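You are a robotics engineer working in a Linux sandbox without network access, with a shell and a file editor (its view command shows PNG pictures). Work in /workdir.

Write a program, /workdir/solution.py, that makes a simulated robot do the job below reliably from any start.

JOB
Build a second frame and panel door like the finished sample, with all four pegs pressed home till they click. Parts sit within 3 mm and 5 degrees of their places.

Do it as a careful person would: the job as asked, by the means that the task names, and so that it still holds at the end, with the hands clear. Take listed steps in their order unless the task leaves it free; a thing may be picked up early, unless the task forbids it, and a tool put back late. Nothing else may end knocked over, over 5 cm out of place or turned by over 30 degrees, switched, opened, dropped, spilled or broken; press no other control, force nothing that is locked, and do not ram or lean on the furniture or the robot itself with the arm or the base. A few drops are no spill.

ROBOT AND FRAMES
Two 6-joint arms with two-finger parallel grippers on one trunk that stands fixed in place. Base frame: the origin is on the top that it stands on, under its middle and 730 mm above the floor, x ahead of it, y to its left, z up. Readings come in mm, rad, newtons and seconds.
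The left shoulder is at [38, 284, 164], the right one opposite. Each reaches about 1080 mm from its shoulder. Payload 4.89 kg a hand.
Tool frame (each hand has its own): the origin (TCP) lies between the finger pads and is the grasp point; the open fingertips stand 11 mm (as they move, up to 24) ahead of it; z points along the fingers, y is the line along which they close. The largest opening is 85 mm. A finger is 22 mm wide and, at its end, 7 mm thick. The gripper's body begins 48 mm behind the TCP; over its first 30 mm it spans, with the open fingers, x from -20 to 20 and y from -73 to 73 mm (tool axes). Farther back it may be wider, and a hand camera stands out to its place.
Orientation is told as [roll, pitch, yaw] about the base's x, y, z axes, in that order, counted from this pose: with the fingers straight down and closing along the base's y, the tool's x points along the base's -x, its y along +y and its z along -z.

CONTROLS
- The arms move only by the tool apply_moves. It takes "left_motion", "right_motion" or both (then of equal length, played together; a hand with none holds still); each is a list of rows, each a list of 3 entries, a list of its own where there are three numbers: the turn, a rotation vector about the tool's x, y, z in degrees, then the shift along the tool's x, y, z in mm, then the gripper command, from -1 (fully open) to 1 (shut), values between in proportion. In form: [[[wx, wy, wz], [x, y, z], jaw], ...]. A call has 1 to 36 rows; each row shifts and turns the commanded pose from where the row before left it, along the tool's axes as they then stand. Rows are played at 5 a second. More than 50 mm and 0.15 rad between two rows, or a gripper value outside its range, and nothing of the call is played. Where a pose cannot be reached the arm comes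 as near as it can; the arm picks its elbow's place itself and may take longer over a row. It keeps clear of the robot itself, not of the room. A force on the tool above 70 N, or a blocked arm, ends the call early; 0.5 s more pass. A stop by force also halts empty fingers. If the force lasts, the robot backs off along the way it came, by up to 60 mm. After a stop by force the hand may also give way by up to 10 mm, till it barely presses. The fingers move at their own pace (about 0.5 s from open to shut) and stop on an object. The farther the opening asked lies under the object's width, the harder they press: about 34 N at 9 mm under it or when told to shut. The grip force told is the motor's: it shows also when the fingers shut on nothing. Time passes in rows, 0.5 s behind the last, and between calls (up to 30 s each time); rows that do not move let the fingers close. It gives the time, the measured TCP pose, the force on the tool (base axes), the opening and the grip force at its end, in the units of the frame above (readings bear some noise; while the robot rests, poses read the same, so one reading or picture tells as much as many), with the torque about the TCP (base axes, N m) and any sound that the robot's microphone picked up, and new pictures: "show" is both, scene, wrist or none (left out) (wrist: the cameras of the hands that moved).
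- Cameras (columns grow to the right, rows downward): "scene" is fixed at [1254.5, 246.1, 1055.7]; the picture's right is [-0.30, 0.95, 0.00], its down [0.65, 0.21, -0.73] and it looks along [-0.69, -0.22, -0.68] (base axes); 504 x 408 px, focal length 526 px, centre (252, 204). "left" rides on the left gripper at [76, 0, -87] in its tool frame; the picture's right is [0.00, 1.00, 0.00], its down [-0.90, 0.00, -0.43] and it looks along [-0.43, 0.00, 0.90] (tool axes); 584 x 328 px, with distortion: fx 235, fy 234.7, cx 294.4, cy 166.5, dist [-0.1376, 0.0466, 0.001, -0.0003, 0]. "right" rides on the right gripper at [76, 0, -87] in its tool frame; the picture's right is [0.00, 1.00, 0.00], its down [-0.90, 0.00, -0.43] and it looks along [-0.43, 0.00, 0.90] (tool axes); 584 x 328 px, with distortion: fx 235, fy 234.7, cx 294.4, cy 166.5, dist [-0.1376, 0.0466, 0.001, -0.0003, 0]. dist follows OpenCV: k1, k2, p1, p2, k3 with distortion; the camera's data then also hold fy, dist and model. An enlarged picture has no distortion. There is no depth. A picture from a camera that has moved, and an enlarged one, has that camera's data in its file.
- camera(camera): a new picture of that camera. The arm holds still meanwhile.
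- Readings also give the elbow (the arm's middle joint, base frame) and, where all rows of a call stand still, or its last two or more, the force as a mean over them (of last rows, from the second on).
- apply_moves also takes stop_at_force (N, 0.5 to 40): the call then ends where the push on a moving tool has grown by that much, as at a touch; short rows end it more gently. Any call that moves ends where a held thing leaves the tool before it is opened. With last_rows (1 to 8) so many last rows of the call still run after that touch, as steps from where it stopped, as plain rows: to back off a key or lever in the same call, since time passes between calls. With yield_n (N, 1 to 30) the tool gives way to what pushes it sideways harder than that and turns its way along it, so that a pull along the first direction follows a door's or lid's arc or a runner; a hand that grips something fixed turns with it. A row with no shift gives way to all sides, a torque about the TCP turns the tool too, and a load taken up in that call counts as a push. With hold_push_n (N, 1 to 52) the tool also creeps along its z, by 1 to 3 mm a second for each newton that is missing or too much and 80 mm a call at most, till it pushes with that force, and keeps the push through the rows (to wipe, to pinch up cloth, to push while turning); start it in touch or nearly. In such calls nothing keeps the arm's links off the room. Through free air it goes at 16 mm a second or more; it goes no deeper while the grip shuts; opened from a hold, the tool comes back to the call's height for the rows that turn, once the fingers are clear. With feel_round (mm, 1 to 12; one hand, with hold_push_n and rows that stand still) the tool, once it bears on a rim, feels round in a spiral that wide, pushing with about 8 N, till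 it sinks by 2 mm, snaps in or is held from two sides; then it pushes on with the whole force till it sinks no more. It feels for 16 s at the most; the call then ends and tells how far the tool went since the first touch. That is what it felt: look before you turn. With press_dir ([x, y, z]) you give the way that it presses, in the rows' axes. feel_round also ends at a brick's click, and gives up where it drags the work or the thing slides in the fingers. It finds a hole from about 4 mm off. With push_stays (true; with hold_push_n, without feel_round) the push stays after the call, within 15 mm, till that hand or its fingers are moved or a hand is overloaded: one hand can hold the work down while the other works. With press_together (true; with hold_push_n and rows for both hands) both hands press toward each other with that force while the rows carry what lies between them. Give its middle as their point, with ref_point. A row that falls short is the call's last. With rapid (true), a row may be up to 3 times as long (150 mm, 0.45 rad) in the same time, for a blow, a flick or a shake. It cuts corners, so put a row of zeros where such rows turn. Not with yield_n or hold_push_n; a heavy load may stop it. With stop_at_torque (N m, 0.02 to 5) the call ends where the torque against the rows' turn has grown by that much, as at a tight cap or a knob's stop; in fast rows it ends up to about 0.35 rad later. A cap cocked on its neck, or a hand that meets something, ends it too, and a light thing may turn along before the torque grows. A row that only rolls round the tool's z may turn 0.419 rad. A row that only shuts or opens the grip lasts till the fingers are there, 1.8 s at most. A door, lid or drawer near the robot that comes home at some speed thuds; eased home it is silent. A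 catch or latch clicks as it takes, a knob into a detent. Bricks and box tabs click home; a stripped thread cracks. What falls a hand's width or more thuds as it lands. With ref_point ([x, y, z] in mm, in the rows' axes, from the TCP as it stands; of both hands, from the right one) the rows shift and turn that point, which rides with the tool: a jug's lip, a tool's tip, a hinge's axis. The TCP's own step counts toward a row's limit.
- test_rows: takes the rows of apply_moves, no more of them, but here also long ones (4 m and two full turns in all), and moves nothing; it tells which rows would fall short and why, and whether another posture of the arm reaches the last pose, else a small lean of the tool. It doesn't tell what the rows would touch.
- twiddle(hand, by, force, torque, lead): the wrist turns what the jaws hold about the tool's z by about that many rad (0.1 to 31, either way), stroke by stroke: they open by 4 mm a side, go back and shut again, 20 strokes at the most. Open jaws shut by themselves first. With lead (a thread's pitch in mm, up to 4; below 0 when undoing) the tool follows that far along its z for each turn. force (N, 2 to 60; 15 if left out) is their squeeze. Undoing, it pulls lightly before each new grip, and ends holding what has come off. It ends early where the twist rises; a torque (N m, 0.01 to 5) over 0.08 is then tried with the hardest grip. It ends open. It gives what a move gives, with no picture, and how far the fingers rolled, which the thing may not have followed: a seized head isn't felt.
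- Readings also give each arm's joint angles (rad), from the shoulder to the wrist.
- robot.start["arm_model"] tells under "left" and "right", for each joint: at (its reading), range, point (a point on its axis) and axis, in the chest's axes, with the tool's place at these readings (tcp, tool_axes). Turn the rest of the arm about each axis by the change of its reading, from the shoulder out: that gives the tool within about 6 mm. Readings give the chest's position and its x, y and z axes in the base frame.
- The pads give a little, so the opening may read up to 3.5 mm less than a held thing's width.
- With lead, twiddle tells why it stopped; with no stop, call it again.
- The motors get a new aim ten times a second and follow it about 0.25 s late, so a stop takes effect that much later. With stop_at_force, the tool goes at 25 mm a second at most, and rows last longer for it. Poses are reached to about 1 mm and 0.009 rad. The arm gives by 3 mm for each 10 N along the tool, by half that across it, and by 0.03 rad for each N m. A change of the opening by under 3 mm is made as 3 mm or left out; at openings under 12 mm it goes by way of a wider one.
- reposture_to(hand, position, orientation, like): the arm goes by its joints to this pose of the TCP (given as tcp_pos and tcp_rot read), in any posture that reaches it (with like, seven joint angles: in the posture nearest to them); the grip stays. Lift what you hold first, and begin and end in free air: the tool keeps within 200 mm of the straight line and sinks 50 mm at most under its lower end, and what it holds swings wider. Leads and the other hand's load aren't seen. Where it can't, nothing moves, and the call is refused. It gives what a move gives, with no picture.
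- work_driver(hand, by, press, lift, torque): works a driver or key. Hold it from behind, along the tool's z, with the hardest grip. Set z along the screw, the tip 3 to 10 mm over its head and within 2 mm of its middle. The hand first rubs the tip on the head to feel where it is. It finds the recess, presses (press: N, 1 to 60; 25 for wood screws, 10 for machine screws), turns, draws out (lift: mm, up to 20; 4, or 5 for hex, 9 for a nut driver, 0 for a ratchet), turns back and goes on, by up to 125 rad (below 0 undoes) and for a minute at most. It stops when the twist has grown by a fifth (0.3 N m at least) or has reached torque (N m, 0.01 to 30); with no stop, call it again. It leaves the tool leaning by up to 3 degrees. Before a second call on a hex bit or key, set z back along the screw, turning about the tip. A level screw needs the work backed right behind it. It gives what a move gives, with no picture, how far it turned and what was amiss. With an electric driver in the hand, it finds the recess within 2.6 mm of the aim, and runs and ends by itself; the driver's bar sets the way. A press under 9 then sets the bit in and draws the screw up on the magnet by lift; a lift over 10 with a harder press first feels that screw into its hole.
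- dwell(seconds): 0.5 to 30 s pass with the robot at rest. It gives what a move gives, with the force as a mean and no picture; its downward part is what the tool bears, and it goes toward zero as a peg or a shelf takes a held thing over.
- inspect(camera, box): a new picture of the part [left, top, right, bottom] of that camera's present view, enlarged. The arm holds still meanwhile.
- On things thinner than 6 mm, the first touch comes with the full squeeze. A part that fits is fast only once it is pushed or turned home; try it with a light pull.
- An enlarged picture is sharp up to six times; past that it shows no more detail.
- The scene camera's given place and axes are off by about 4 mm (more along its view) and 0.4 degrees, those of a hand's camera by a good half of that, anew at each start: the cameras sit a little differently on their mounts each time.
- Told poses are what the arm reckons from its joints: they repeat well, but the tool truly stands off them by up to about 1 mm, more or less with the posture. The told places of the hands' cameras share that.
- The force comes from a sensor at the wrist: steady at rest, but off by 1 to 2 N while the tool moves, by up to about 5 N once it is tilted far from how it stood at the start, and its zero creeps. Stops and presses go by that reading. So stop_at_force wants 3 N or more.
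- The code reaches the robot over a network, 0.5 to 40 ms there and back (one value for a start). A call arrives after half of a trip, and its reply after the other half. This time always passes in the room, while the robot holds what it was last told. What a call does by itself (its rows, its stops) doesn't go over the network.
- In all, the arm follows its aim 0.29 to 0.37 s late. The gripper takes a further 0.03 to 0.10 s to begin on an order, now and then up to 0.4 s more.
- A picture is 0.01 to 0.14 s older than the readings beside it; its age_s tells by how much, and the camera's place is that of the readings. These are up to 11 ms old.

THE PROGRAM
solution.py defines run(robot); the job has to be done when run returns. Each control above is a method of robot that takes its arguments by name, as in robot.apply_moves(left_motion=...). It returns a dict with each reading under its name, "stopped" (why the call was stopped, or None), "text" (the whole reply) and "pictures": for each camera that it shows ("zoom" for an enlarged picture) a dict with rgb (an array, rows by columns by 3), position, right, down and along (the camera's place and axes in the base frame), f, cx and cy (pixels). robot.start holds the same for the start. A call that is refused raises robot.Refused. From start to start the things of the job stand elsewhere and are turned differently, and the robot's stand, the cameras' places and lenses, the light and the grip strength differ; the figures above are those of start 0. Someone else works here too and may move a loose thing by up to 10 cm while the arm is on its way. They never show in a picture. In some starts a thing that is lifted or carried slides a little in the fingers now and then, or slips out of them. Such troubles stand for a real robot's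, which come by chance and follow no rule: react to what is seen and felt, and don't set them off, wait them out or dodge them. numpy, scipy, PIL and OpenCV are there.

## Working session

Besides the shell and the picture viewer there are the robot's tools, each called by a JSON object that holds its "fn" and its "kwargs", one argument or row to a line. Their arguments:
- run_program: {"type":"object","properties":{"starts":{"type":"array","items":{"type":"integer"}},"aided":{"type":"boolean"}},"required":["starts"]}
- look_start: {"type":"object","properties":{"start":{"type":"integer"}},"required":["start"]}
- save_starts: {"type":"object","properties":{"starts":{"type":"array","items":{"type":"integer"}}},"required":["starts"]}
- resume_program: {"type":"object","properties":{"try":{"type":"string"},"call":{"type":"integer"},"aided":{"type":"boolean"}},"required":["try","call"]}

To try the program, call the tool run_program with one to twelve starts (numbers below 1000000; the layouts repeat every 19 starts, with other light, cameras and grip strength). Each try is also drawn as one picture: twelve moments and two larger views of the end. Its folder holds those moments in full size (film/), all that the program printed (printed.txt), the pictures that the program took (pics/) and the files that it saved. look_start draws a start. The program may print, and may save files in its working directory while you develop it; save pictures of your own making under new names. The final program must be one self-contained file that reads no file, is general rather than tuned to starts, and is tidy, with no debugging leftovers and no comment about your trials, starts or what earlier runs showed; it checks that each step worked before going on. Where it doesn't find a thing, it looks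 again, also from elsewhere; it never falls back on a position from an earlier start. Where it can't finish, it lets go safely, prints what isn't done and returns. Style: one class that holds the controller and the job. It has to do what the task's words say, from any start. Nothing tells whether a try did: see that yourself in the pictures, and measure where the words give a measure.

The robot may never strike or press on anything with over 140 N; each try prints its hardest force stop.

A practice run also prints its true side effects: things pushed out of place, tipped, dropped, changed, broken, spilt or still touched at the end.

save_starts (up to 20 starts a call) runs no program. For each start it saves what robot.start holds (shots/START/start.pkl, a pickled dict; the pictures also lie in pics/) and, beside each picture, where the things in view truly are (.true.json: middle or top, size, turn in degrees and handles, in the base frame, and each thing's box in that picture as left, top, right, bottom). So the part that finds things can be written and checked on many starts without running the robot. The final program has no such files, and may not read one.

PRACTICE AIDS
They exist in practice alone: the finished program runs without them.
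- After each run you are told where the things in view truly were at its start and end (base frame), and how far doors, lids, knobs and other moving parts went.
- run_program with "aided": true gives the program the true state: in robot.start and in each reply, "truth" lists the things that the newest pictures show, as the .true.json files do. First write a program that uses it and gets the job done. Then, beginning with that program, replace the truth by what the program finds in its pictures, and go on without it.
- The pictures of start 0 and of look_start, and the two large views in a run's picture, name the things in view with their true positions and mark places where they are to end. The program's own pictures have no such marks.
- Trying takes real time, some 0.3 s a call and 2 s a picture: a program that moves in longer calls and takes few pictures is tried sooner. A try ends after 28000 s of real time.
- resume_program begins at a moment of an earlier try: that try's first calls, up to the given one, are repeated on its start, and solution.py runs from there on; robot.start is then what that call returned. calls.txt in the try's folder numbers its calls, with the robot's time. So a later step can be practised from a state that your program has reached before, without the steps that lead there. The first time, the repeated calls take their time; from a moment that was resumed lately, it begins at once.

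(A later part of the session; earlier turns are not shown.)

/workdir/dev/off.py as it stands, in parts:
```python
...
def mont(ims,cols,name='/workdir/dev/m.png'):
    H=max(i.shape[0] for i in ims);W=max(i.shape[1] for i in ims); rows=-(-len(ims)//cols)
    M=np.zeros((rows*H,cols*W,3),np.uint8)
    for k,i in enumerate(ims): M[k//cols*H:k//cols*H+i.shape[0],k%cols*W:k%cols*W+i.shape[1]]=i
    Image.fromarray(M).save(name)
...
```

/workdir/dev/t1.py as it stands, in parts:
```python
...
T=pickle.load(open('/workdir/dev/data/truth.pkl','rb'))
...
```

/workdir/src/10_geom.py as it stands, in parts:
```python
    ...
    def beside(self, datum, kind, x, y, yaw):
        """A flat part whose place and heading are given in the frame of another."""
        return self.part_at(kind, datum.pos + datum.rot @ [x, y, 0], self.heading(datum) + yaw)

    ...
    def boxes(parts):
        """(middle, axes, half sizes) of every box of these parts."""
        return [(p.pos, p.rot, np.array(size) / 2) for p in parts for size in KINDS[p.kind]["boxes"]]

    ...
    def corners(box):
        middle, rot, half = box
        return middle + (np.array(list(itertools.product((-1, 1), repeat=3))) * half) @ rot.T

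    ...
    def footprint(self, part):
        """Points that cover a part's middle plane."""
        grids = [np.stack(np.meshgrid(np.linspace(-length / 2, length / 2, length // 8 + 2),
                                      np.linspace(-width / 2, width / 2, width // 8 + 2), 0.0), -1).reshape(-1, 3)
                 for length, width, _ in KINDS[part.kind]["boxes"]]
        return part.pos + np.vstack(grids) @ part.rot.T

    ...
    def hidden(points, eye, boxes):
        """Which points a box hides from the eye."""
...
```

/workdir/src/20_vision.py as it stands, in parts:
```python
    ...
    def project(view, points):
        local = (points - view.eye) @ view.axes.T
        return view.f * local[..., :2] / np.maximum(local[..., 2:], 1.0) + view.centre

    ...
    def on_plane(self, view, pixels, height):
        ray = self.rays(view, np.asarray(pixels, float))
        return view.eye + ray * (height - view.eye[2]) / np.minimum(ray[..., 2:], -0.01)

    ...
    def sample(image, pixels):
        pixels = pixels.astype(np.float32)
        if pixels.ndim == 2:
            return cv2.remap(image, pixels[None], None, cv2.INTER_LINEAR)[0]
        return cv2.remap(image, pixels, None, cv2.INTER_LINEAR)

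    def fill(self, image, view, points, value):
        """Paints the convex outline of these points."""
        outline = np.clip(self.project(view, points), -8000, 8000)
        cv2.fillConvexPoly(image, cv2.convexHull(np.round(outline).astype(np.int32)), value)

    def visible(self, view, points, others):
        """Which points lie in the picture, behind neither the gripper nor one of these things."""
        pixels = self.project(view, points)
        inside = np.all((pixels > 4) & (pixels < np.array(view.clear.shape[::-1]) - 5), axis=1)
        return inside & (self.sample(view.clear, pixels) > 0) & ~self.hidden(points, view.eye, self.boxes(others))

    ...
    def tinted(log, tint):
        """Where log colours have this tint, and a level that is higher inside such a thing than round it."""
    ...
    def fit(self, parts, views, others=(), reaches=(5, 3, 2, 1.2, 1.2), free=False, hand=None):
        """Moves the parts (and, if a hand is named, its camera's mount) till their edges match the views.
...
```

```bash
                    ring = self.turned(angle)
                    rows.append((hole + HOLE_RADIUS * ring[:, 0], ring[:, 1], UP, UP, (99, 99, 99)))
            self.edge_tables[kind] = [np.array(column, float) for column in zip(*rows)]
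        return self.edge_tables[kind]

    def box_outline(self, kind, eye, focal):
        """The edges that a part shows to an eye in its own frame, but for those that nearly coincide."""
        points, along, first, second, size = self.edge_table(kind)
        sight = eye - points
        scale = focal / np.sum(sight ** 2, 1)
        narrowest = np.minimum(np.sum(first * sight, 1) * np.sum(np.abs(second) * size, 1),
                               np.sum(second * sight, 1) * np.sum(np.abs(first) * size, 1)) * scale
        outward = first + second
        own = [(np.zeros(3), np.eye(3), np.array(box) / 2) for box in KINDS[kind]["boxes"]]
        keep = ((narrowest <= 0) | (narrowest > 4)) & ~self.hidden(points + 0.05 * outward, eye, own)
        return points[keep], along[keep], outward[keep] * [1, 1, 0.2]

    def peg_outline(self, eye):
        """A peg's outline, seen from an eye in its own frame."""
        axis, slant = np.array([1.0, 0.0, 0.0]), self.unit(eye)[0]
        side = self.unit(np.cross(axis, eye))
        front = np.cross(side, axis)
        stations, radii = np.array(PEG_PROFILE).T
        rows = []
        for x in np.r_[np.linspace(-14, -5.5, 8), np.linspace(-1.5, 12.5, 11), 14.2, 15.4]:
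            for way in (side, -side):
                rows.append((x * axis + np.interp(x, stations, radii) * way, axis - 0.5 * way * (x > 13.3), way))
        for end in (-1, 1):
            x, radius = PEG_PROFILE[np.argmax(end * stations * math.sqrt(1 - slant ** 2) + radii * abs(slant))]
            for angle in np.linspace(-0.8, 0.8, 8):
                spoke = math.copysign(math.cos(angle), -end * slant) * front + math.sin(angle) * side
                rows.append((x * axis + radius * spoke, np.cross(axis, spoke), end * axis))
        points, along, outward = (np.array(column) for column in zip(*rows))
        return points, self.unit(along), 0.3 * outward

    def edge_hits(self, part, view, others, reach):
        """Looks across each visible edge for the step in colour nearest to it, up to reach mm away.

        Gives the model's points, the normals of the planes of sight through the steps, each point's
        distance from its plane, how clear each step is, and whether its edge runs lengthwise.
        """
        eye = (view.eye - part.pos) @ part.rot
        edges = self.peg_outline(eye) if part.kind == "peg" else self.box_outline(part.kind, eye, view.f)
        points, along, outward = (column @ part.rot.T for column in edges)
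        points = points + part.pos
        near = [p for p in others if p is not part and p.kind != "board" and np.linalg.norm(p.pos - part.pos) < 600]
        keep = self.visible(view, points + outward, near)
        if keep.sum() < 4:
            return np.zeros((0, 3)), np.zeros((0, 3)), np.zeros(0), np.zeros(0), np.zeros(0, bool)
        points, along = points[keep], along[keep]
        pixels = self.project(view, points)
        tangent = self.unit(self.project(view, points + along) - pixels)
        across = tangent[:, ::-1] * [1, -1]
        width = max(reach * view.f / np.median((points - view.eye) @ view.axes[2]), 2.0)
        steps = np.arange(-math.ceil(width) - 2, math.ceil(width) + 3)
        line = pixels[:, None] + steps[None, :, None] * across[:, None]
        profile = sum(self.sample(view.rgb, line + t * tangent[:, None]) for t in (-1.5, 0, 1.5)) / 3
        level = profile.mean(axis=(1, 2))[:, None] + 25
        slope = np.linalg.norm(profile[:, 2:] - profile[:, :-2], axis=2) / level
        before, here, after = slope[:, :-2], slope[:, 1:-1], slope[:, 2:]
        merit = np.sqrt(here) * ((here >= before) & (here > after)) * np.exp(-0.7 * (steps[2:-2] / width) ** 2)
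        merit *= self.sample(view.clear, line[:, 2:-2]) > 0
        pick = np.arange(len(points)), merit.argmax(1)
        bend = np.minimum(before[pick] - 2 * here[pick] + after[pick], -1e-6)
        offset = steps[2:-2][pick[1]] + np.clip(0.5 * (before[pick] - after[pick]) / bend, -0.5, 0.5)
        normals = self.unit(np.cross(self.rays(view, pixels + offset[:, None] * across), along))
        clear = np.clip((here[pick] - 0.03) / 0.07, 0, 1) * (merit[pick] > 0)
        return points, normals, np.sum(normals * (points - view.eye), 1), clear, np.abs(along @ part.rot[:, 0]) > 0.99

    @staticmethod
    def lying_prior(part, free):
        """How firmly each of a part's six freedoms is held, and how far it is off lying flat."""
        if part.kind == "peg":
            return np.array([0.1, 0.1, 0.3, 20, 20, 20]), np.zeros(6)
        lean = np.cross(UP, part.rot[:, 2])
        off = np.array([0, 0, part.pos[2] - KINDS[part.kind]["mid"], lean[0], lean[1], 0])
        if free:
            return np.array([0.1, 0.1, 0.3, 150, 150, 100]), np.zeros(6)
        return np.array([0.3, 0.3, 300.0, 1e9, 1e9, 1000]), off

    def fit(self, parts, views, others=(), reaches=(5, 3, 2, 1.2, 1.2), free=False, hand=None):
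        """Moves the parts (and, if a hand is named, its camera's mount) till their edges match the views.

        Parts stay flat on the board unless they are free. Each one's support becomes the share of its
        visible edges that match, taken from the worse of its lengthwise and crosswise ones.
        """
        scene = list(parts) + list(others)
        size = 6 * len(parts) + 6
        for reach in reaches:
            system, pull = np.zeros((size, size)), np.zeros(size)
            for n, part in enumerate(parts):
                own = np.r_[6 * n:6 * n + 6, size - 6:size]
                agree, shown = np.zeros(2), np.zeros(2)
                for view in views:
                    points, normals, gaps, clear, lengthwise = self.edge_hits(part, view, scene, reach)
                    weight = clear / (1 + (gaps / (0.35 * reach)) ** 2) ** 2
                    slopes = np.hstack([normals, np.cross(points - part.pos, normals), -normals @ view.axes.T,
                                        -np.cross(points - view.eye, normals) @ view.axes.T])
                    system[np.ix_(own, own)] += slopes.T @ (slopes * weight[:, None])
                    pull[own] -= slopes.T @ (gaps * weight)
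                    grain = np.linalg.norm(part.pos - view.eye) / view.f
                    agree += np.bincount(lengthwise, clear * (np.abs(gaps) < max(0.6, 1.3 * grain)), 2)
                    shown += np.bincount(lengthwise, minlength=2)
                overall = agree.sum() / max(shown.sum(), 20)
                part.support = (overall + np.min((agree + 4 * overall) / (shown + 4))) / 2
                stiff, off = self.lying_prior(part, free)
                system[own[:6], own[:6]] += stiff
                pull[own[:6]] -= stiff * off
            loose = np.array([0.3] * 3 + [1e5] * 3) if hand else np.full(6, 1e14)
            system[-6:, -6:] += np.diag(loose)
            if hand:
                pull[-6:] -= loose * self.mount[hand]
            step = np.linalg.solve(system, pull).reshape(-1, 6)
            for part, change in zip(parts, step):
                part.pos = part.pos + change[:3]
                part.rot = Rotation.from_rotvec(change[3:]).as_matrix() @ part.rot
            if hand:
                self.mount[hand] = self.mount[hand] + step[-1]
                for view in views:
                    self.remount(view)
        return parts[0]

    # ------------------------------------------------------------------ finding parts

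    def outline_maps(self, views, tint, height, middle, reach, cell):
        """Seen from above at this height: the inward flow over a tint's edges, and where the tint lies."""
        xs, ys = (np.arange(-(r // cell), r // cell + 1) * cell + m for m, r in zip(middle, reach))
        grid = np.stack(np.broadcast_arrays(xs[None], ys[:, None], height), -1)
        total = np.zeros((3,) + grid.shape[:2], np.float32)
        count = np.zeros(grid.shape[:2], np.float32)
        for view in views:
            pixels = self.project(view, grid)
            seen = cv2.erode(self.sample(view.clear, pixels), np.ones((5, 5), np.uint8)).astype(np.float32)
            inside, level = self.tinted(self.sample(view.log, pixels), tint)
            slope = np.array(np.gradient(cv2.GaussianBlur(level, (0, 0), 0.9)))
            slope /= np.maximum(np.hypot(*slope), 0.07)
            total += seen * np.concatenate([slope, inside[None]])
            count += seen
        total /= np.maximum(count, 1)
        flow = -(np.gradient(total[0], axis=0) + np.gradient(total[1], axis=1))
        return cv2.GaussianBlur(flow, (0, 0), 0.7), total[2]

    def candidates(self, views, kind, middle, reach, most):
        """The best places for a flat part of this kind, by how well its outline and colour match."""
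        cell, spec = 5.0 if kind == "board" else 2.0, KINDS[kind]
        shapes = spec["boxes"][-1:] if kind == "panel" else spec["boxes"]
        flow, inside = self.outline_maps(views, spec["tint"], spec["mid"] + shapes[0][2] / 2, middle, reach, cell)
        sizes = [(round(length / cell), round(width / cell)) for length, width, _ in shapes]
        perimeter = 2 * (sizes[-1][0] + sizes[0][1])
        centre = (np.array(flow.shape[::-1]) - 1) / 2
        found = []
        for yaw in np.arange(-90, 90, 0.5 if kind == "board" else 2.0):
            warp = cv2.getRotationMatrix2D(centre, yaw, 1.0)
            span = np.abs(warp[:, :2]) @ centre
            warp[:, 2] += span - centre
            canvas = tuple(int(2 * s) + 1 for s in span)
            turned = cv2.warpAffine(flow, warp, canvas)
            score = sum(cv2.boxFilter(turned, -1, size, normalize=False) for size in sizes)
            if len(sizes) == 2:
                score -= cv2.boxFilter(turned, -1, (sizes[0][0], sizes[1][1]), normalize=False)
            filled = cv2.boxFilter(cv2.warpAffine(inside, warp, canvas), -1, sizes[0])
            score *= np.minimum(filled / {"sample": 0.6, "board": 0.4}.get(kind, 0.9), 1) ** 2 / perimeter
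            for _ in range(most):
                _, best, _, spot = cv2.minMaxLoc(score)
                xy = middle + ((np.array(spot) - 0.5 * (1 - np.array(sizes[0]) % 2) - span) @ warp[:, :2]) * cell
                found.append((best, xy, yaw))
                cv2.circle(score, spot, 12, 0.0, -1)
        kept = []
        for best, xy, yaw in sorted(found, key=lambda entry: -entry[0]):
            if best > 0.2 and len(kept) < most and all(np.linalg.norm(xy - p.pos[:2]) > 24 for p in kept):
                kept.append(self.part_at(kind, xy, yaw))
        return kept

    def settle(self, guess, views, others):
        """The pose of a part near this guess: flat if that explains the views, else tilted."""
        turns = (0, 180) if guess.kind == "stile" else (0,)
        flats = [self.fit([self.part_at(guess.kind, guess.pos, self.heading(guess) + turn)], views, others)
                 for turn in turns]
        best = max(flats, key=lambda part: part.support)
        if best.support < 0.75 and guess.kind in WOODEN:
            tilts = []
            for flat, lean in itertools.product(flats, ((0, 0), (18, 0), (-18, 0), (0, 7), (0, -7))):
                part = self.copy(flat)
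                part.rot = flat.rot @ Rotation.from_euler("xy", lean, degrees=True).as_matrix()
                tilts.append(self.fit([part], views, others, (7, 6, 5, 4, 3, 2, 1.5, 1.2, 1.2), free=True))
            leaning = max(tilts, key=lambda part: part.support)
            if leaning.support > best.support + 0.1 and leaning.pos[2] > 8:
                return leaning
        return best

    def overlaps(self, part, others):
        """Whether a good share of this part lies where one of the others is."""
        return np.mean(self.distance(self.footprint(part), self.boxes(others)) < 0) > 0.3

    def find(self, views, kinds, wanted, middle, reach, known):
        """The best supported parts of these look-alike kinds that do not lie where a known thing is."""
        found = []
        for guess in self.candidates(views, kinds[0], middle, reach, wanted + 6):
            if not self.overlaps(guess, known):
                fits = [self.settle(self.part_at(kind, guess.pos, self.heading(guess)), views, known) for kind in kinds]
                found.append(max(fits, key=lambda part: part.support))
                if sum(part.support > 0.65 for part in found) >= wanted:
                    break
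        kept = []
        for part in sorted(found, key=lambda part: -part.support):
            if part.support > 0.45 and len(kept) < wanted and not self.overlaps(part, list(known) + kept):
                kept.append(part)
        return kept

    def groove_contrast(self, rail, view, side, others):
        """How sharply a groove's lips show on one side of a rail; None if that side is hidden."""
        along, heights = np.meshgrid(np.linspace(-55, 55, 45), np.arange(-7, 7.1, 0.5))
        local = np.stack([along, np.full_like(along, side * 22.7), heights], -1)
        points = rail.pos + local @ rail.rot.T
        seen = self.visible(view, points.reshape(-1, 3), others).reshape(along.shape)[heights[:, 0] > -5].all(axis=0)
        if seen.sum() < 10:
            return None
        profile = np.median(self.sample(view.log, self.project(view, points))[:, seen].mean(axis=2), axis=1)
        step, middles = np.abs(profile[3:] - profile[:-3]), heights[3:, 0] - 0.75
        return step[np.abs(middles - 3.5) < 2].max() + step[np.abs(middles + 3.5) < 1.5].max()

    # ------------------------------------------------------------------ finding pegs

    def dark_mask(self, view):
        """Where a picture has the dark brown of the pegs."""
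        red, green, blue = np.moveaxis(view.log, -1, 0)
        dark = blue < np.percentile(blue[view.clear > 0], 70) - 0.5
        return (dark & (red - blue > -0.12) & (red - green < 0.3) & (view.clear > 0)).astype(np.uint8)

    def dark_spots(self, view, others):
        """Places and headings of the dark patches of about a peg's size that no known thing explains."""
        mask = self.dark_mask(view)
        for part in others:
            if part.kind in ("sample", "peg"):
                middle, rot, half = self.boxes([part])[0]
                self.fill(mask, view, self.corners((middle, rot, half + [1, 1, 15 if part.kind == "sample" else 1])), 0)
            for hole in KINDS[part.kind]["holes"]:
                self.fill(mask, view, self.corners((part.pos + part.rot @ hole, part.rot, np.array([5.5, 5.5, 0]))), 0)
        scale = view.f / (view.eye[2] - BOARD_TOP)
        brush = cv2.getStructuringElement(cv2.MORPH_ELLIPSE, (2 * int(2 * scale) + 1,) * 2)
        count, labels = cv2.connectedComponents(cv2.morphologyEx(mask, cv2.MORPH_OPEN, brush))
        spots = []
        for label in range(1, count):
            pixels = np.argwhere(labels == label)[:, ::-1]
            points = self.on_plane(view, pixels, KINDS["peg"]["mid"])
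            spreads, ways = np.linalg.eigh(np.cov(points[:, :2].T) if len(points) > 3 else np.zeros((2, 2)))
            area = len(points) / scale ** 2
            if 45 < area < 900 and spreads[1] < 24 ** 2:
                spots.append(SimpleNamespace(pos=points.mean(axis=0), area=area, eye=view.eye,
                                             yaw=math.degrees(math.atan2(ways[1, 1], ways[0, 1]))))
        return spots

    def peg_cover(self, peg, views, others):
        """The share of a peg's visible body that the pictures show dark."""
        rings = [(x, r * math.cos(a), r * math.sin(a)) for x in np.linspace(-15, 14, 14)
                 for r, a in ((0, 0), (2.5, 0), (2.5, 1.6), (2.5, 3.1), (2.5, 4.7))]
        points = peg.pos + np.array(rings) @ peg.rot.T
        dark = [self.sample(self.dark_mask(view), self.project(view, points))[self.visible(view, points, others)]
                for view in views]
        return np.concatenate(dark).sum() / max(sum(map(len, dark)), 15 * len(views))

    def settle_peg(self, spot, views, others):
        """The pose of the peg that makes this dark patch: lying, leaning or standing. None if there is none."""
        ray = self.unit(spot.pos - spot.eye)
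        best = None
        stages = [[(height, turn, -4, 0) for height in (15.4, 4.4) for turn in (0, 180)],
                  [(height, turn, 90, 0) for height in (31.0, 44.0) for turn in (0,)]
                  + [(height, turn, slope, 0) for height in (12.0, 20.0) for turn in (0, 180) for slope in (-25, 25)]
                  + [(height, turn, 4, 0) for height in (27.0, 37.4) for turn in (0, 180)],
                  [(15.4, turn + twist, 4, shift) for turn in (0, 180) for twist in (-25, 0, 25) for shift in (-14, 14)]]
        for stage in stages:
            for height, turn, slope, shift in stage:
                rot = self.turned(spot.yaw + turn, slope)
                shown = height + (7 if slope == 90 else 0)
                pos = spot.pos + ray * (shown - spot.pos[2]) / ray[2] + (height - shown) * UP + shift * rot[:, 0]
                peg = self.fit([self.new_part("peg", pos, rot)], views, others, (5, 4, 3, 2, 1.5, 1, 0.8))
                peg.support *= self.peg_cover(peg, views, others) ** 2 * (peg.pos[2] > 1)
                if best is None or peg.support > best.support:
                    best = peg
            if best.support > 0.8:
                break
        return best if best.support > 0.45 else None
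E
cat > dev/off.py <<'E'
import pickle,numpy as np,cv2,glob,time,sys,math
from PIL import Image
ns={}
exec(compile(''.join(open(f).read() for f in sorted(glob.glob('/workdir/src/*.py'))),'all','exec'),ns)
DB=ns['DoorBuilder']; KINDS=ns['KINDS']; UP=ns['UP']
H=('left','right')
def blank():
    b=DB.__new__(DB); b.balance={h:np.zeros(3,np.float32) for h in H}; b.mount={h:np.zeros(6) for h in H}; b.edge_tables={}; b.bias={h:np.zeros(3) for h in H}
    return b
def draw(b,view,parts,sc=1,others=()):
    im=cv2.resize(np.clip(view.rgb,0,255).astype(np.uint8),None,fx=sc,fy=sc,interpolation=cv2.INTER_CUBIC)
    for p in parts:
        P,N,g,c,_=b.edge_hits(p,view,list(parts)+list(others),1.5)
        grain=np.linalg.norm(p.pos-view.eye)/view.f
        for q,gg,cc in zip(b.project(view,P),g,c):
            col=(0,255,0) if cc>.5 and abs(gg)<max(.6,1.3*grain) else (255,0,255)
            cv2.circle(im,tuple(int(round(x)) for x in (q+.5)*sc-.5),1,col,-1)
    m=cv2.resize(view.clear,None,fx=sc,fy=sc)==0; im[m]=im[m]//2+np.array([60,0,0],np.uint8)
    return im
def mont(ims,cols,name='/workdir/dev/m.png'):
    H=max(i.shape[0] for i in ims);W=max(i.shape[1] for i in ims); rows=-(-len(ims)//cols)
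    M=np.zeros((rows*H,cols*W,3),np.uint8)
    for k,i in enumerate(ims): M[k//cols*H:k//cols*H+i.shape[0],k%cols*W:k%cols*W+i.shape[1]]=i
    Image.fromarray(M).save(name)
NAME={'stile':'stile','wide rail':'wide','narrow rail':'narrow','panel':'raised','sample':'sample','block':'peg block','peg':'dark peg','board':'parts board'}
def survey(i):
    b=blank(); D=pickle.load(open(f'/workdir/dev/data/s{i}.pkl','rb'))
    return b,[b.make_view(d['hand'],d['pic'],*d['pose'],85) for d in D]
E
cat > dev/t1.py <<'E'
import sys; sys.path.insert(0,'/workdir/dev')
from off import *
cv2.setNumThreads(1)
T=pickle.load(open('/workdir/dev/data/truth.pkl','rb'))
for i in [int(a) for a in sys.argv[1:]]:
    b,V=survey(i); t0=time.time(); known=[]
    board=b.fit([b.candidates(V,'board',np.array([360.,0]),(330,800),1)[0]],V,(),(8,5,3,2))
    for kinds,n in ((['sample'],1),(['block'],1),(['stile'],2),(['wide rail','narrow rail'],3),(['panel'],2)):
        known+=b.find(V,kinds,n,np.array([350.,0]),(290,760),known)
    known.append(b.fit([b.beside(board,'fence',0,-48,0)],V,known))
    out=[]
    for p in [board]+known:
        if p.kind in('fence','board'): out.append('%s %s %.1f s%.2f'%(p.kind,p.pos[:2].round(0),b.heading(p),p.support)); continue
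        t=min((t for t in T[i] if NAME[p.kind] in t['name']),key=lambda t:np.linalg.norm(t['centre']-p.pos))
        e=p.pos-t['centre']; dy=b.wrap(b.heading(p)-t['yaw']-(90 if p.kind=='stile' else 0)*-1,360 if p.kind=='stile' else 180)
        tl=np.degrees(np.arccos(min(1,p.rot[2,2])))
        if np.hypot(*e[:2])>6 or (abs(dy)>2 and p.kind!='sample') or abs(tl-t['tilt'])>3 or p.support<.6:
            out.append('%s e%.0f y%.0f %ss%.2f'%(p.kind[:3],np.hypot(*e[:2]),dy,'T%.0f/%d '%(tl,t['tilt']) if tl>.5 or t['tilt'] else '',p.support))
    print(i,len(known),'%.0fs'%(time.time()-t0),' | '.join(out))
    S=[]
    for v in V:
        for s in b.dark_spots(v,known):
            if 110<s.pos[0]<560 and abs(s.pos[1]-board.pos[1])<560:
                for c in S:
                    if np.linalg.norm(c[0].pos-s.pos)<16: c.append(s); break
                else: S.append([s])
    print('   spots',[(*c[0].pos[:2].round().astype(int).tolist(),len(c),int(max(s.area for s in c))) for c in S])
    print('   true ',[tuple(int(x) for x in t['centre']) for t in T[i] if t['name']=='dark peg'])
mont([draw(b,v,known+[board],1) for v in V],2)
E
(python3 dev/t1.py 0 1 2 3 4 5 6 7 8 9 > /tmp/a.txt 2>&1 & python3 dev/t1.py 10 11 12 13 14 15 16 17 18 > /tmp/b.txt 2>&1; wait); cat /tmp/a.txt /tmp/b.txt
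```

```text
0 10 10s board [ 362. -164.] -0.1 s0.56 | fence [ 362. -213.] -0.7 s0.18
   spots [(213, -36, 6, 335), (224, -143, 6, 371), (264, -116, 6, 306), (263, -56, 6, 357), (371, -48, 1, 467), (404, -45, 1, 45), (185, -256, 1, 76), (233, -197, 2, 179), (306, -204, 1, 65), (343, -204, 1, 58), (383, -289, 1, 56), (389, -205, 2, 235), (422, -315, 1, 116), (463, -205, 1, 79), (499, -204, 1, 68), (543, 211, 1, 140), (544, 110, 1, 124), (178, 172, 1, 194), (323, -183, 2, 122), (374, -17, 1, 641), (400, -183, 2, 86), (448, 75, 1, 62), (479, -182, 1, 105), (540, 159, 1, 116)]
   true  [(224, -147, 18), (209, -40, 15), (260, -118, 15), (261, -58, 15)]
1 10 9s board [360. -56.] -0.2 s0.61 | wid e3 y0 T3/0 s0.85 | pan e2 y0 T3/0 s0.83 | fence [ 360. -104.] -0.4 s0.20
   spots [(203, -271, 2, 217), (212, -108, 2, 148), (237, 44, 2, 335), (239, -260, 4, 347), (333, -95, 3, 246), (185, -203, 1, 102), (380, -153, 3, 203), (386, -245, 1, 47), (321, -105, 3, 237), (195, -294, 1, 202), (212, -126, 2, 95), (335, 90, 1, 47), (356, 100, 1, 118), (400, -105, 5, 257), (422, -143, 1, 169), (456, 146, 1, 118), (478, -105, 2, 213), (535, 329, 1, 45), (179, 253, 1, 362), (207, 499, 1, 52), (233, -96, 2, 397), (323, -75, 2, 87), (193, 236, 1, 195), (228, -124, 1, 54), (350, -167, 1, 237), (376, 163, 1, 70), (419, 182, 1, 186), (403, -74, 1, 61), (459, -104, 1, 109), (477, -74, 1, 86), (540, 346, 1, 93), (539, 385, 1, 45)]
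   true  [(195, -268, 15), (190, -298, 15), (232, -118, 31), (239, -258, 15)]
2 10 12s board [361.   8.] -0.0 s0.52 | blo e3 y0 s0.58 | nar e1 y-0 T5/0 s0.83 | wid e1 y-0 T6/0 s0.81 | fence [361. -39.] -0.7 s0.23
   spots [(198, -238, 6, 292), (270, -178, 6, 417), (274, -240, 4, 318), (451, -192, 2, 433), (461, -241, 1, 47), (160, -291, 2, 591), (307, -99, 3, 98), (388, -98, 2, 96), (541, 190, 1, 166), (543, 247, 1, 189), (334, 549, 1, 751), (186, 158, 1, 72), (234, -98, 2, 408), (268, 398, 1, 100), (293, 355, 2, 369), (300, -168, 1, 45), (321, -77, 2, 103), (323, 534, 1, 174), (344, -104, 1, 91), (401, -78, 2, 77), (420, -104, 2, 112), (190, 358, 1, 95), (377, -139, 1, 103), (455, -159, 1, 190), (460, -105, 1, 102), (480, -76, 1, 103), (501, -102, 1, 86)]
   true  [(270, -178, 15), (275, -240, 15), (202, -231, 15), (150, -291, 5)]
3 10 13s board [ 360. -159.] 0.0 s0.56 | fence [ 359. -208.] -0.9 s0.19
   spots [(200, -316, 4, 315), (265, 5, 6, 303), (306, -125, 6, 289), (326, -656, 1, 297), (347, -709, 1, 172), (405, -156, 5, 360), (432, -266, 2, 172), (539, -311, 1, 96), (348, -237, 1, 213), (388, -56, 1, 507), (424, -35, 1, 75), (458, 11, 2, 59), (476, 34, 1, 68), (235, -197, 2, 156), (306, -205, 2, 135), (343, -205, 1, 97), (388, -170, 3, 152), (438, -289, 1, 168), (444, -173, 3, 251), (476, -174, 2, 187), (538, -428, 1, 58), (538, -379, 1, 59), (538, -230, 1, 59), (493, 138, 1, 178), (533, 164, 1, 721), (176, 282, 1, 421), (323, -175, 2, 145), (372, -26, 1, 182), (392, 2, 1, 95), (445, 74, 1, 54), (191, 331, 1, 56), (392, -136, 1, 110), (463, -143, 1, 73), (537, 6, 1, 61), (537, 26, 1, 47)]
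   true  [(204, -320, 15), (266, 3, 15), (163, -258, 5), (307, -129, 18)]
4 10 12s board [ 358. -103.] 0.1 s0.54 | sti e3 y0 T0/9 s0.77 | pan e2 y2 T0/7 s0.66 | fence [ 359. -149.] -0.1 s0.50
   spots [(193, -352, 2, 230), (198, -192, 2, 476), (342, -213, 1, 130), (380, -12, 2, 109), (453, -133, 1, 199), (544, -36, 2, 391), (183, -527, 1, 100), (443, -27, 1, 594), (210, 90, 6, 288), (229, -199, 1, 223), (244, -94, 1, 72), (306, -205, 1, 61), (328, -95, 1, 130), (435, -302, 1, 489), (477, -227, 1, 54), (497, -205, 2, 86), (548, 255, 1, 371), (544, 2, 1, 186), (537, 302, 2, 148), (148, 141, 1, 95), (177, 141, 1, 227), (319, -185, 2, 171), (392, 1, 1, 120), (536, 377, 1, 49)]
   true  [(200, -197, 15), (172, -286, 10), (194, -349, 15), (211, 85, 15)]
5 10 10s board [361.   3.] -0.1 s0.59 | fence [362. -45.] -0.1 s0.52
   spots [(198, -208, 3, 561), (219, -36, 1, 200), (221, -72, 6, 372), (243, -30, 1, 65), (254, -551, 1, 163), (265, -194, 6, 503), (375, -141, 1, 51), (422, -151, 1, 508), (508, 41, 1, 218), (163, 47, 3, 548), (186, -356, 1, 270), (186, -274, 1, 54), (185, -84, 1, 54), (311, -291, 1, 188), (306, -33, 1, 61), (355, 63, 2, 276), (381, -209, 1, 149), (389, -35, 1, 66), (406, -35, 1, 117), (442, 38, 2, 311), (441, -292, 1, 124), (457, -205, 1, 469), (466, -252, 1, 110), (184, 105, 1, 84), (401, -103, 4, 344), (191, 312, 1, 103), (407, 46, 1, 47), (453, -185, 1, 271), (480, -102, 1, 204), (539, 326, 1, 80), (164, 76, 1, 179), (230, -97, 2, 726), (395, 533, 1, 57), (358, 85, 1, 49), (401, -80, 1, 75), (480, -80, 1, 116), (539, 355, 1, 154)]
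   true  [(189, -208, 14), (266, -193, 15), (219, -73, 15), (153, 56, 5)]
6 10 14s board [360. -52.] -0.4 s0.63 | fence [ 361. -101.] -0.2 s0.11
   spots [(198, -125, 6, 397), (195, -7, 5, 435), (414, -243, 1, 45), (345, 46, 2, 104), (455, -209, 1, 425), (184, -196, 1, 46), (398, -103, 4, 197), (477, -104, 1, 211), (208, 503, 1, 79), (234, -94, 2, 372), (376, 64, 1, 538), (382, -164, 1, 102), (400, -75, 2, 67), (419, -103, 2, 159), (454, -180, 1, 66), (456, -127, 1, 319), (474, -75, 1, 72), (500, -100, 1, 77)]
   true  [(191, -6, 15), (197, -124, 15), (180, -243, 12), (160, -275, 5)]
7 10 16s board [ 358. -154.] 0.4 s0.42 | sam e7 y90 s0.84 | sti e6 y-0 s0.81 | pan e1 y1 T5/0 s0.62 | fence [ 358. -202.] 0.5 s0.08
   spots [(196, -279, 3, 406), (196, -215, 2, 335), (235, -68, 6, 340), (249, -340, 1, 47), (249, -302, 1, 234), (249, -231, 1, 230), (490, -676, 1, 865), (540, -392, 2, 206), (540, -451, 1, 137), (167, -64, 3, 571), (396, -665, 1, 239), (113, 321, 1, 790), (146, 189, 1, 407), (178, 144, 1, 285), (231, -202, 2, 415), (306, -208, 1, 47), (344, -209, 1, 69), (388, -209, 2, 98), (526, -212, 1, 140), (173, 240, 2, 567), (321, -184, 1, 162), (399, -183, 1, 106), (479, 403, 1, 62), (541, -169, 1, 830), (534, 158, 1, 106), (534, 192, 1, 124), (534, 229, 1, 85), (536, -39, 1, 46)]
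   true  [(238, -69, 15), (194, -279, 15), (199, -211, 15), (159, -59, 5)]
8 10 19s board [361.  -4.] 0.0 s0.50 | fence [362. -50.] 0.6 s0.62
   spots [(225, 33, 6, 355), (291, 32, 6, 304), (439, -208, 3, 418), (185, -75, 3, 297), (188, -316, 2, 654), (123, 324, 1, 51), (186, 298, 1, 322), (447, -147, 4, 535), (197, -303, 1, 51), (441, -182, 1, 56), (431, 533, 1, 247), (184, 355, 1, 90), (184, 397, 1, 60), (232, -96, 2, 342), (303, -103, 2, 88), (342, -103, 1, 88), (384, -105, 2, 147), (417, -104, 2, 152), (325, -75, 1, 100), (451, -106, 1, 200), (476, -75, 1, 50), (490, -104, 1, 101)]
   true  [(224, 37, 15), (179, -65, 5), (289, 38, 15), (188, -315, 15)]
9 10 13s board [356.  -1.] -0.2 s0.63 | nar e3 y-0 T19/25 s0.94 | fence [356. -49.] -0.1 s0.76
   spots [(246, -223, 2, 211), (261, -236, 4, 350), (495, -243, 1, 63), (536, -437, 2, 119), (536, -415, 1, 45), (188, -151, 5, 349), (199, -231, 3, 188), (162, 203, 1, 446), (170, 312, 2, 659), (211, 113, 6, 225), (457, -4, 1, 154), (493, -104, 2, 165), (536, -379, 1, 145), (536, -329, 1, 182), (233, -100, 2, 254), (303, -107, 1, 91), (323, -80, 1, 49), (340, -109, 1, 171), (465, -107, 1, 135), (468, 424, 1, 186), (480, -78, 1, 56), (505, 405, 1, 418), (525, -152, 1, 621), (557, -122, 1, 128)]
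   true  [(268, -233, 15), (206, -225, 15), (193, -152, 15), (214, 112, 15)]
10 10 12s board [361.  -3.] 0.0 s0.76 | sti e1 y-0 T5/0 s0.81 | fence [360. -52.] -0.1 s0.22
   spots [(196, -104, 4, 321), (220, -32, 6, 300), (251, -129, 1, 319), (274, -70, 6, 313), (283, 42, 6, 304), (421, -210, 1, 456), (422, -104, 2, 82), (423, -129, 1, 82), (501, -12, 1, 567), (539, -167, 1, 246), (443, 70, 1, 45), (112, 287, 1, 67), (138, -296, 1, 148), (252, -217, 1, 68), (522, 11, 1, 54), (493, 529, 2, 220), (537, 452, 1, 74), (541, 513, 2, 312), (360, 528, 1, 66), (389, 226, 1, 509), (215, -103, 2, 735), (303, -104, 2, 68), (323, -80, 2, 77), (341, -107, 1, 109), (383, -107, 1, 61), (460, -106, 1, 58), (497, -107, 1, 121)]
   true  [(275, -72, 15), (219, -34, 15), (196, -105, 15), (287, 43, 15)]
11 10 8s board [357. -54.] -0.8 s0.53 | sam e9 y90 s0.78 | blo e7 y-1 s0.60 | fence [ 356. -102.] -0.5 s0.20
   spots [(245, -226, 4, 517), (262, -152, 6, 409), (480, 40, 1, 174), (512, 31, 1, 193), (535, 32, 1, 156), (149, -142, 3, 743), (177, -153, 1, 152), (455, 58, 1, 278), (453, -189, 1, 147), (242, -158, 1, 52), (327, -261, 1, 82), (534, -131, 1, 61), (231, -101, 2, 352), (303, -110, 2, 179), (342, -111, 1, 144), (386, -111, 1, 190), (419, -111, 1, 114), (329, -82, 1, 59), (460, -111, 1, 141), (497, -111, 1, 172)]
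   true  [(255, -228, 15), (194, -262, 15), (270, -156, 15), (150, -139, 5)]
12 9 12s board [362. -52.] -0.2 s0.55 | fence [ 363. -100.] -0.0 s0.08
   spots [(200, -211, 4, 545), (198, -108, 6, 510), (267, -278, 4, 317), (268, -151, 6, 395), (480, -40, 1, 51), (539, 43, 1, 121), (380, -217, 1, 51), (179, 316, 2, 437), (324, -102, 4, 220), (386, 48, 1, 184), (192, 206, 2, 113), (539, 61, 1, 105), (538, 95, 2, 185), (230, -93, 2, 407), (301, -100, 1, 99), (320, -74, 2, 104), (411, 77, 1, 535), (433, -57, 2, 77), (192, -186, 1, 51), (345, -169, 1, 320), (415, -79, 1, 89), (451, -90, 1, 102)]
   true  [(194, -104, 15), (261, -275, 15), (195, -207, 15), (267, -147, 15)]
13 10 11s board [361. -55.] 0.1 s0.68 | fence [ 361. -104.] -0.1 s0.21
   spots [(196, -151, 6, 327), (261, -163, 6, 595), (260, 48, 6, 302), (297, -581, 1, 111), (324, -613, 1, 676), (335, -562, 1, 120), (335, -265, 1, 45), (497, -243, 1, 49), (538, -387, 1, 93), (278, -580, 1, 306), (456, -175, 1, 61), (168, 238, 3, 539), (154, 310, 1, 518), (186, -334, 1, 336), (242, 128, 6, 236), (191, -300, 1, 52), (540, -431, 1, 77), (234, -102, 2, 264), (307, -108, 2, 91), (345, -110, 1, 128), (388, -110, 2, 153), (422, -111, 1, 102), (462, -111, 1, 118), (500, -110, 1, 151), (540, -129, 1, 51)]
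   true  [(267, 56, 15), (197, -148, 15), (267, -163, 15), (241, 131, 15)]
14 10 11s board [359. -93.] -0.2 s0.50 | fence [ 358. -144.] 1.0 s0.56
   spots [(218, -5, 6, 325), (258, -298, 4, 410), (270, -236, 4, 380), (328, -192, 5, 281), (343, -333, 1, 73), (389, 37, 5, 187), (539, -227, 1, 72), (537, -194, 3, 246), (179, -196, 2, 677), (363, -248, 2, 80), (388, -242, 2, 201), (184, -406, 1, 81), (184, -252, 1, 90), (184, 60, 1, 65), (230, -196, 3, 224), (302, -202, 1, 65), (320, -174, 1, 72), (418, -93, 1, 256), (540, 1, 1, 153), (542, 48, 1, 269), (539, 305, 1, 51), (178, -177, 2, 449), (185, 136, 1, 56), (381, 380, 1, 131), (506, 432, 1, 273)]
   true  [(270, -236, 15), (261, -298, 15), (219, -7, 15), (172, -199, 5)]
15 10 9s board [358.  58.] 0.1 s0.65 | fence [358.   9.] 0.1 s0.45
   spots [(236, -199, 4, 471), (255, -130, 6, 551), (277, 45, 6, 291), (301, -187, 1, 49), (322, -186, 1, 47), (414, -189, 1, 58), (182, -189, 1, 104), (339, -188, 1, 47), (132, 241, 1, 86), (163, -221, 1, 597), (183, -272, 1, 45), (247, 175, 2, 324), (298, 154, 1, 114), (315, -48, 2, 91), (409, -48, 2, 54), (472, -48, 2, 91), (538, 458, 1, 241), (175, 267, 1, 306), (231, -46, 2, 312), (260, 214, 1, 58), (340, -52, 1, 78), (384, -51, 2, 85), (420, 580, 1, 67), (257, 556, 1, 122), (299, -55, 1, 50), (323, -26, 1, 93), (496, -52, 1, 89)]
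   true  [(279, 41, 15), (240, -205, 15), (262, -131, 15), (158, -231, 5)]
16 10 9s board [359. -52.] -0.2 s0.71 | fence [ 357. -100.] -0.3 s0.23
   spots [(220, -81, 6, 550), (281, -93, 6, 299), (336, -86, 2, 82), (482, -34, 1, 49), (504, -208, 1, 58), (538, -144, 1, 51), (538, -78, 1, 274), (538, 44, 1, 93), (203, -199, 2, 179), (236, 96, 6, 232), (353, 90, 1, 313), (333, -258, 1, 66), (496, -180, 1, 81), (201, 506, 1, 103), (137, 296, 1, 196), (305, -103, 1, 68), (342, -105, 1, 106), (414, 165, 1, 61), (425, -97, 2, 104), (439, 153, 1, 285)]
   true  [(281, -93, 15), (207, -199, 15), (216, -87, 15), (235, 93, 15)]
17 10 10s board [357. -54.] 0.1 s0.70 | fence [ 357. -103.] 0.5 s0.24
   spots [(200, -246, 4, 264), (251, -267, 4, 311), (273, -112, 6, 370), (420, -159, 2, 211), (420, -122, 1, 86), (450, -202, 2, 511), (182, -369, 1, 275), (386, -243, 1, 49), (185, -415, 1, 183), (217, 87, 6, 305), (273, 129, 1, 65), (413, -101, 3, 155), (427, 168, 1, 58), (462, -100, 2, 135), (541, 296, 2, 333), (536, 354, 1, 139), (181, 480, 1, 56), (181, 496, 1, 45), (231, -99, 2, 380), (384, -104, 2, 144), (398, -77, 2, 72), (414, 194, 1, 72), (475, -75, 1, 51), (495, -101, 1, 79)]
   true  [(276, -113, 15), (204, -246, 15), (254, -267, 15), (221, 86, 15)]
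18 10 11s board [358. -56.] 0.1 s0.66 | fence [ 357. -104.] 0.2 s0.29
   spots [(203, 47, 6, 312), (276, -198, 5, 360), (413, -32, 2, 324), (556, -144, 1, 436), (557, -246, 1, 47), (186, 50, 2, 240), (186, -232, 1, 49), (269, 62, 6, 295), (276, 91, 6, 260), (255, -198, 1, 133), (429, -9, 1, 89), (352, 225, 2, 681), (536, 416, 1, 49), (170, 206, 1, 501), (200, 503, 1, 72), (304, -104, 2, 56), (342, -105, 1, 106), (386, -102, 2, 53), (416, -105, 1, 93), (228, -101, 1, 304)]
   true  [(191, 56, 15), (274, -196, 15), (267, 66, 15), (268, 95, 15)]
```

```bash
cd /workdir && python3 - <<'E'
import re
s=open('src/20_vision.py').read()
a=s.index('    def dark_mask'); b=s.index('    def peg_cover')
s=s[:a]+'''    @staticmethod
    def dark_mask(view, depth=0.5):
        """Where a picture has the brown of the pegs, darker than most of it by this log ratio."""
        red, green, blue = np.moveaxis(view.log, -1, 0)
        dark = blue < np.percentile(blue[view.clear > 0], 70) - depth
        return (dark & (np.abs(red - blue - 0.15) < 0.3) & (red - green < 0.3) & (view.clear > 0)).astype(np.uint8)

    def dark_spots(self, view, others):
        """The dark patches of about a peg's size that no known thing explains, the likeliest first."""
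        mask = self.dark_mask(view, 0.6)
        for part in others:
            if part.kind in ("sample", "peg"):
                middle, rot, half = self.boxes([part])[0]
                self.fill(mask, view, self.corners((middle, rot, half + [1, 1, 15 if part.kind == "sample" else 1])), 0)
            for hole in KINDS[part.kind]["holes"]:
                self.fill(mask, view, self.corners((part.pos + part.rot @ hole, part.rot, np.array([5.0, 5.0, 0]))), 0)
        scale = view.f / (view.eye[2] - BOARD_TOP)
        brush = cv2.getStructuringElement(cv2.MORPH_ELLIPSE, (2 * round(2 * scale) + 1,) * 2)
        count, labels = cv2.connectedComponents(cv2.morphologyEx(mask, cv2.MORPH_OPEN, brush))
        spots = []
        for label in range(1, count):
            patch = (labels == label).astype(np.uint8)
            points = self.on_plane(view, np.argwhere(patch)[:, ::-1], KINDS["peg"]["mid"])
            area = len(points) / scale ** 2
            if 50 < area < 1200:
                spreads, ways = np.linalg.eigh(np.cov(points[:, :2].T))
                rim = cv2.dilate(patch, brush) > cv2.dilate(patch, None)
                contrast = np.median(view.log[rim, 2]) - np.median(view.log[patch > 0, 2])
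                behind = self.hidden(points, view.eye, self.boxes(p for p in others if p.kind in WOODEN)).mean()
                merit = contrast * min(area / 200, 1) * min(11 ** 2 / spreads[1], 1) * (1 - 0.6 * behind)
                spots.append(SimpleNamespace(pos=points.mean(axis=0), eye=view.eye, merit=merit,
                                             yaw=math.degrees(math.atan2(ways[1, 1], ways[0, 1]))))
        return sorted(spots, key=lambda spot: -spot.merit)

'''+s[b:]
a=s.index('    def groove_contrast')
s=s[:a]+'''    def find_fence(self, views, board, others):
        """The white strip that crosses the board near its middle."""
        def whiteness(fence):
            top = self.footprint(fence) * [1, 1, 0] + 16.2 * UP
            logs = [self.sample(view.log, self.project(view, top))[self.visible(view, top, others)] for view in views]
            white, level = self.tinted(np.vstack(logs), "white")
            return np.sum(white * np.exp(level)) / (len(level) + 100)

        fence = max((self.beside(board, "fence", 0, y, 0) for y in range(-170, 170, 3)), key=whiteness)
        return self.fit([fence], views, others)

'''+s[a:]
open('src/20_vision.py','w').write(s)
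t=open('dev/t1.py').read()
t=t.replace("known.append(b.fit([b.beside(board,'fence',0,-48,0)],V,known))","known.append(b.find_fence(V,board,known)); by=[t for t in T[i] if 'parts board' in t['name']][0]['centre'][1]")
t=t.replace("p.pos[:2].round(0),b.h","(p.pos[:2]-[0,by]).round(0),b.h").replace('abs(s.pos[1]-board.pos[1])','abs(s.pos[1]-by)')
a=t.index("    print('   spots'"); b=t.index('mont(')
t=t[:a]+'''    TP=np.array([t['centre'] for t in T[i] if t['name']=='dark peg'])
    S.sort(key=lambda c:-sum(sorted(s.merit for s in c)[-3:]))
    print('   spots',' '.join('%s%.2f%s'%('*' if (d:=np.linalg.norm((TP-c[0].pos)[:,:2],axis=1).min())<18 else '',sum(sorted(s.merit for s in c)[-3:]),'' if d<18 else str(c[0].pos[:2].round().astype(int))) for c in S[:8]))
'''+t[b:]
open('dev/t1.py','w').write(t)
E
(python3 dev/t1.py 0 1 2 3 4 5 6 7 8 9 > /tmp/a.txt 2>&1 & python3 dev/t1.py 10 11 13 14 15 16 17 18 12 > /tmp/b.txt 2>&1; wait); cat /tmp/a.txt /tmp/b.txt; python3 dev/t1.py 12 >/dev/null
```

```text
numpy/_core/fromnumeric.py:3860: RuntimeWarning: Mean of empty slice.
  return _methods._mean(a, axis=axis, dtype=dtype,
numpy/_core/_methods.py:144: RuntimeWarning: invalid value encountered in divide
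  ret = ret.dtype.type(ret / rcount)
0 10 11s board [362. -64.] -0.1 s0.56 | fence [362. -48.] -0.3 s0.72
   spots *2.41 *2.11 *1.93 *1.35 0.14[ 186 -388] 0.13[183 310] 0.11[ 231 -196] *0.10
1 10 16s board [360. -56.] -0.2 s0.61 | wid e3 y0 T3/0 s0.85 | pan e2 y0 T3/0 s0.83 | fence [361. -50.] 0.2 s0.51
   spots *1.97 *0.63 0.60[ 210 -107] *0.59 0.45[234 -95] 0.39[ 213 -126] 0.31[193 366] 0.15[ 197 -557]
2 10 19s board [361.   8.] -0.0 s0.52 | blo e3 y0 s0.58 | nar e1 y-0 T5/0 s0.83 | wid e1 y-0 T6/0 s0.81 | fence [361. -46.] 0.3 s0.88
   spots *1.88 *1.20 *1.02 *0.87 0.39[336 551] 0.23[234 -97] 0.21[170 329] 0.14[187 433]
3 10 14s board [360. -59.] 0.0 s0.56 | fence [360. -47.] -0.1 s0.73
   spots *1.62 *1.61 *1.59 *0.78 0.37[541 179] 0.14[178 281] 0.12[545 108] 0.06[541 257]
4 10 13s board [358.  -3.] 0.1 s0.54 | sti e3 y0 T0/9 s0.77 | pan e2 y2 T0/7 s0.66 | fence [359. -49.] -0.1 s0.54
   spots *1.63 *1.19 *1.01 *0.73 0.33[265 456] 0.26[540  -1] 0.24[543 -37] 0.14[ 229 -658]
5 10 11s board [361.   3.] -0.1 s0.59 | fence [362. -45.] -0.1 s0.52
   spots *1.25 *1.11 *0.60 0.31[438  87] 0.18[184 294] 0.13[ 197 -553] 0.13[ 453 -194] 0.07[ 451 -170]
6 10 15s board [360. -52.] -0.4 s0.63 | fence [360. -45.] -0.3 s0.27
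   spots *2.25 *1.30 *1.01 *0.88 0.26[183 312] 0.23[234 -94] 0.16[192 339] 0.15[245 545]
7 10 18s board [358. -54.] 0.4 s0.42 | sam e7 y90 s0.84 | sti e6 y-0 s0.81 | pan e1 y1 T5/0 s0.62 | fence [360. -51.] 0.6 s0.71
   spots *1.98 *1.46 *1.28 *0.95 0.71[182 253] 0.53[ 541 -170] 0.33[ 557 -196] 0.21[183 309]
8 10 13s board [361.  -4.] 0.0 s0.50 | fence [360. -46.] 0.2 s0.48
   spots 0.10[172 481] *nan nan[217 485] nan[304   7] nan[234 -96] nan[267 555] nan[ 303 -102] nan[ 383 -104]
9 10 21s board [356.  -1.] -0.2 s0.63 | nar e3 y-0 T19/25 s0.94 | fence [356. -48.] -0.0 s0.79
   spots *2.40 *1.07 *0.71 0.65[394 535] 0.58[537 -92] *0.56 0.52[174 311] 0.40[473 536]
numpy/_core/fromnumeric.py:3860: RuntimeWarning: Mean of empty slice.
  return _methods._mean(a, axis=axis, dtype=dtype,
numpy/_core/_methods.py:144: RuntimeWarning: invalid value encountered in divide
  ret = ret.dtype.type(ret / rcount)
10 10 16s board [361.  -3.] 0.0 s0.76 | sti e1 y-0 T5/0 s0.81 | fence [360. -48.] -0.1 s0.72
   spots *2.25 *1.68 *1.68 *1.47 0.60[ 231 -100] *0.41 0.39[ 255 -549] 0.25[539 514]
11 10 13s board [357. -54.] -0.8 s0.53 | sam e9 y90 s0.78 | blo e7 y-1 s0.60 | fence [358. -47.] -0.2 s0.50
   spots *1.40 *1.37 *0.77 *0.76 0.37[ 246 -550] 0.18[ 229 -102] 0.14[401 528] 0.11[180 362]
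13 10 11s board [361. -55.] 0.1 s0.68 | fence [360. -50.] -0.0 s0.93
   spots *2.46 *1.32 *1.23 *1.16 *0.65 0.17[176 235] 0.13[538 416] *0.10
14 10 9s board [359.   7.] -0.2 s0.50 | fence [358. -46.] -0.2 s0.71
   spots *1.92 *1.67 *1.33 *0.87 0.87[ 179 -179] 0.43[ 537 -193] 0.37[183 318] 0.32[544  44]
15 10 12s board [358.   8.] 0.1 s0.65 | fence [358. -46.] -0.1 s0.77
   spots *1.78 *1.47 *1.20 *0.73 0.58[234 -45] 0.49[ 257 -501] 0.41[331 576] 0.26[ 196 -508]
16 10 12s board [359. -52.] -0.2 s0.71 | fence [359. -46.] -0.1 s0.99
   spots *1.79 *1.33 *0.74 0.15[191 553] *0.13 0.12[181 306] 0.06[193 534] 0.05[291   5]
17 10 12s board [357. -54.] 0.1 s0.70 | fence [357. -47.] 0.1 s0.81
   spots *1.55 *nan *0.81 *0.20 *nan nan[147 246] 0.42[301  68] 0.25[265  67]
18 10 13s board [358. -56.] 0.1 s0.66 | fence [359. -48.] -0.0 s0.58
   spots *1.42 *1.08 *1.07 *1.07 0.48[172 203] 0.19[542 -93] *0.19 0.13[153 553]
12 9 17s board [362. -52.] -0.2 s0.55 | fence [363. -42.] -0.7 s0.38
   spots *1.62 *1.16 *1.16 *0.94 0.43[185 319] 0.27[183 209] 0.19[230 -94] 0.15[420  86]
```

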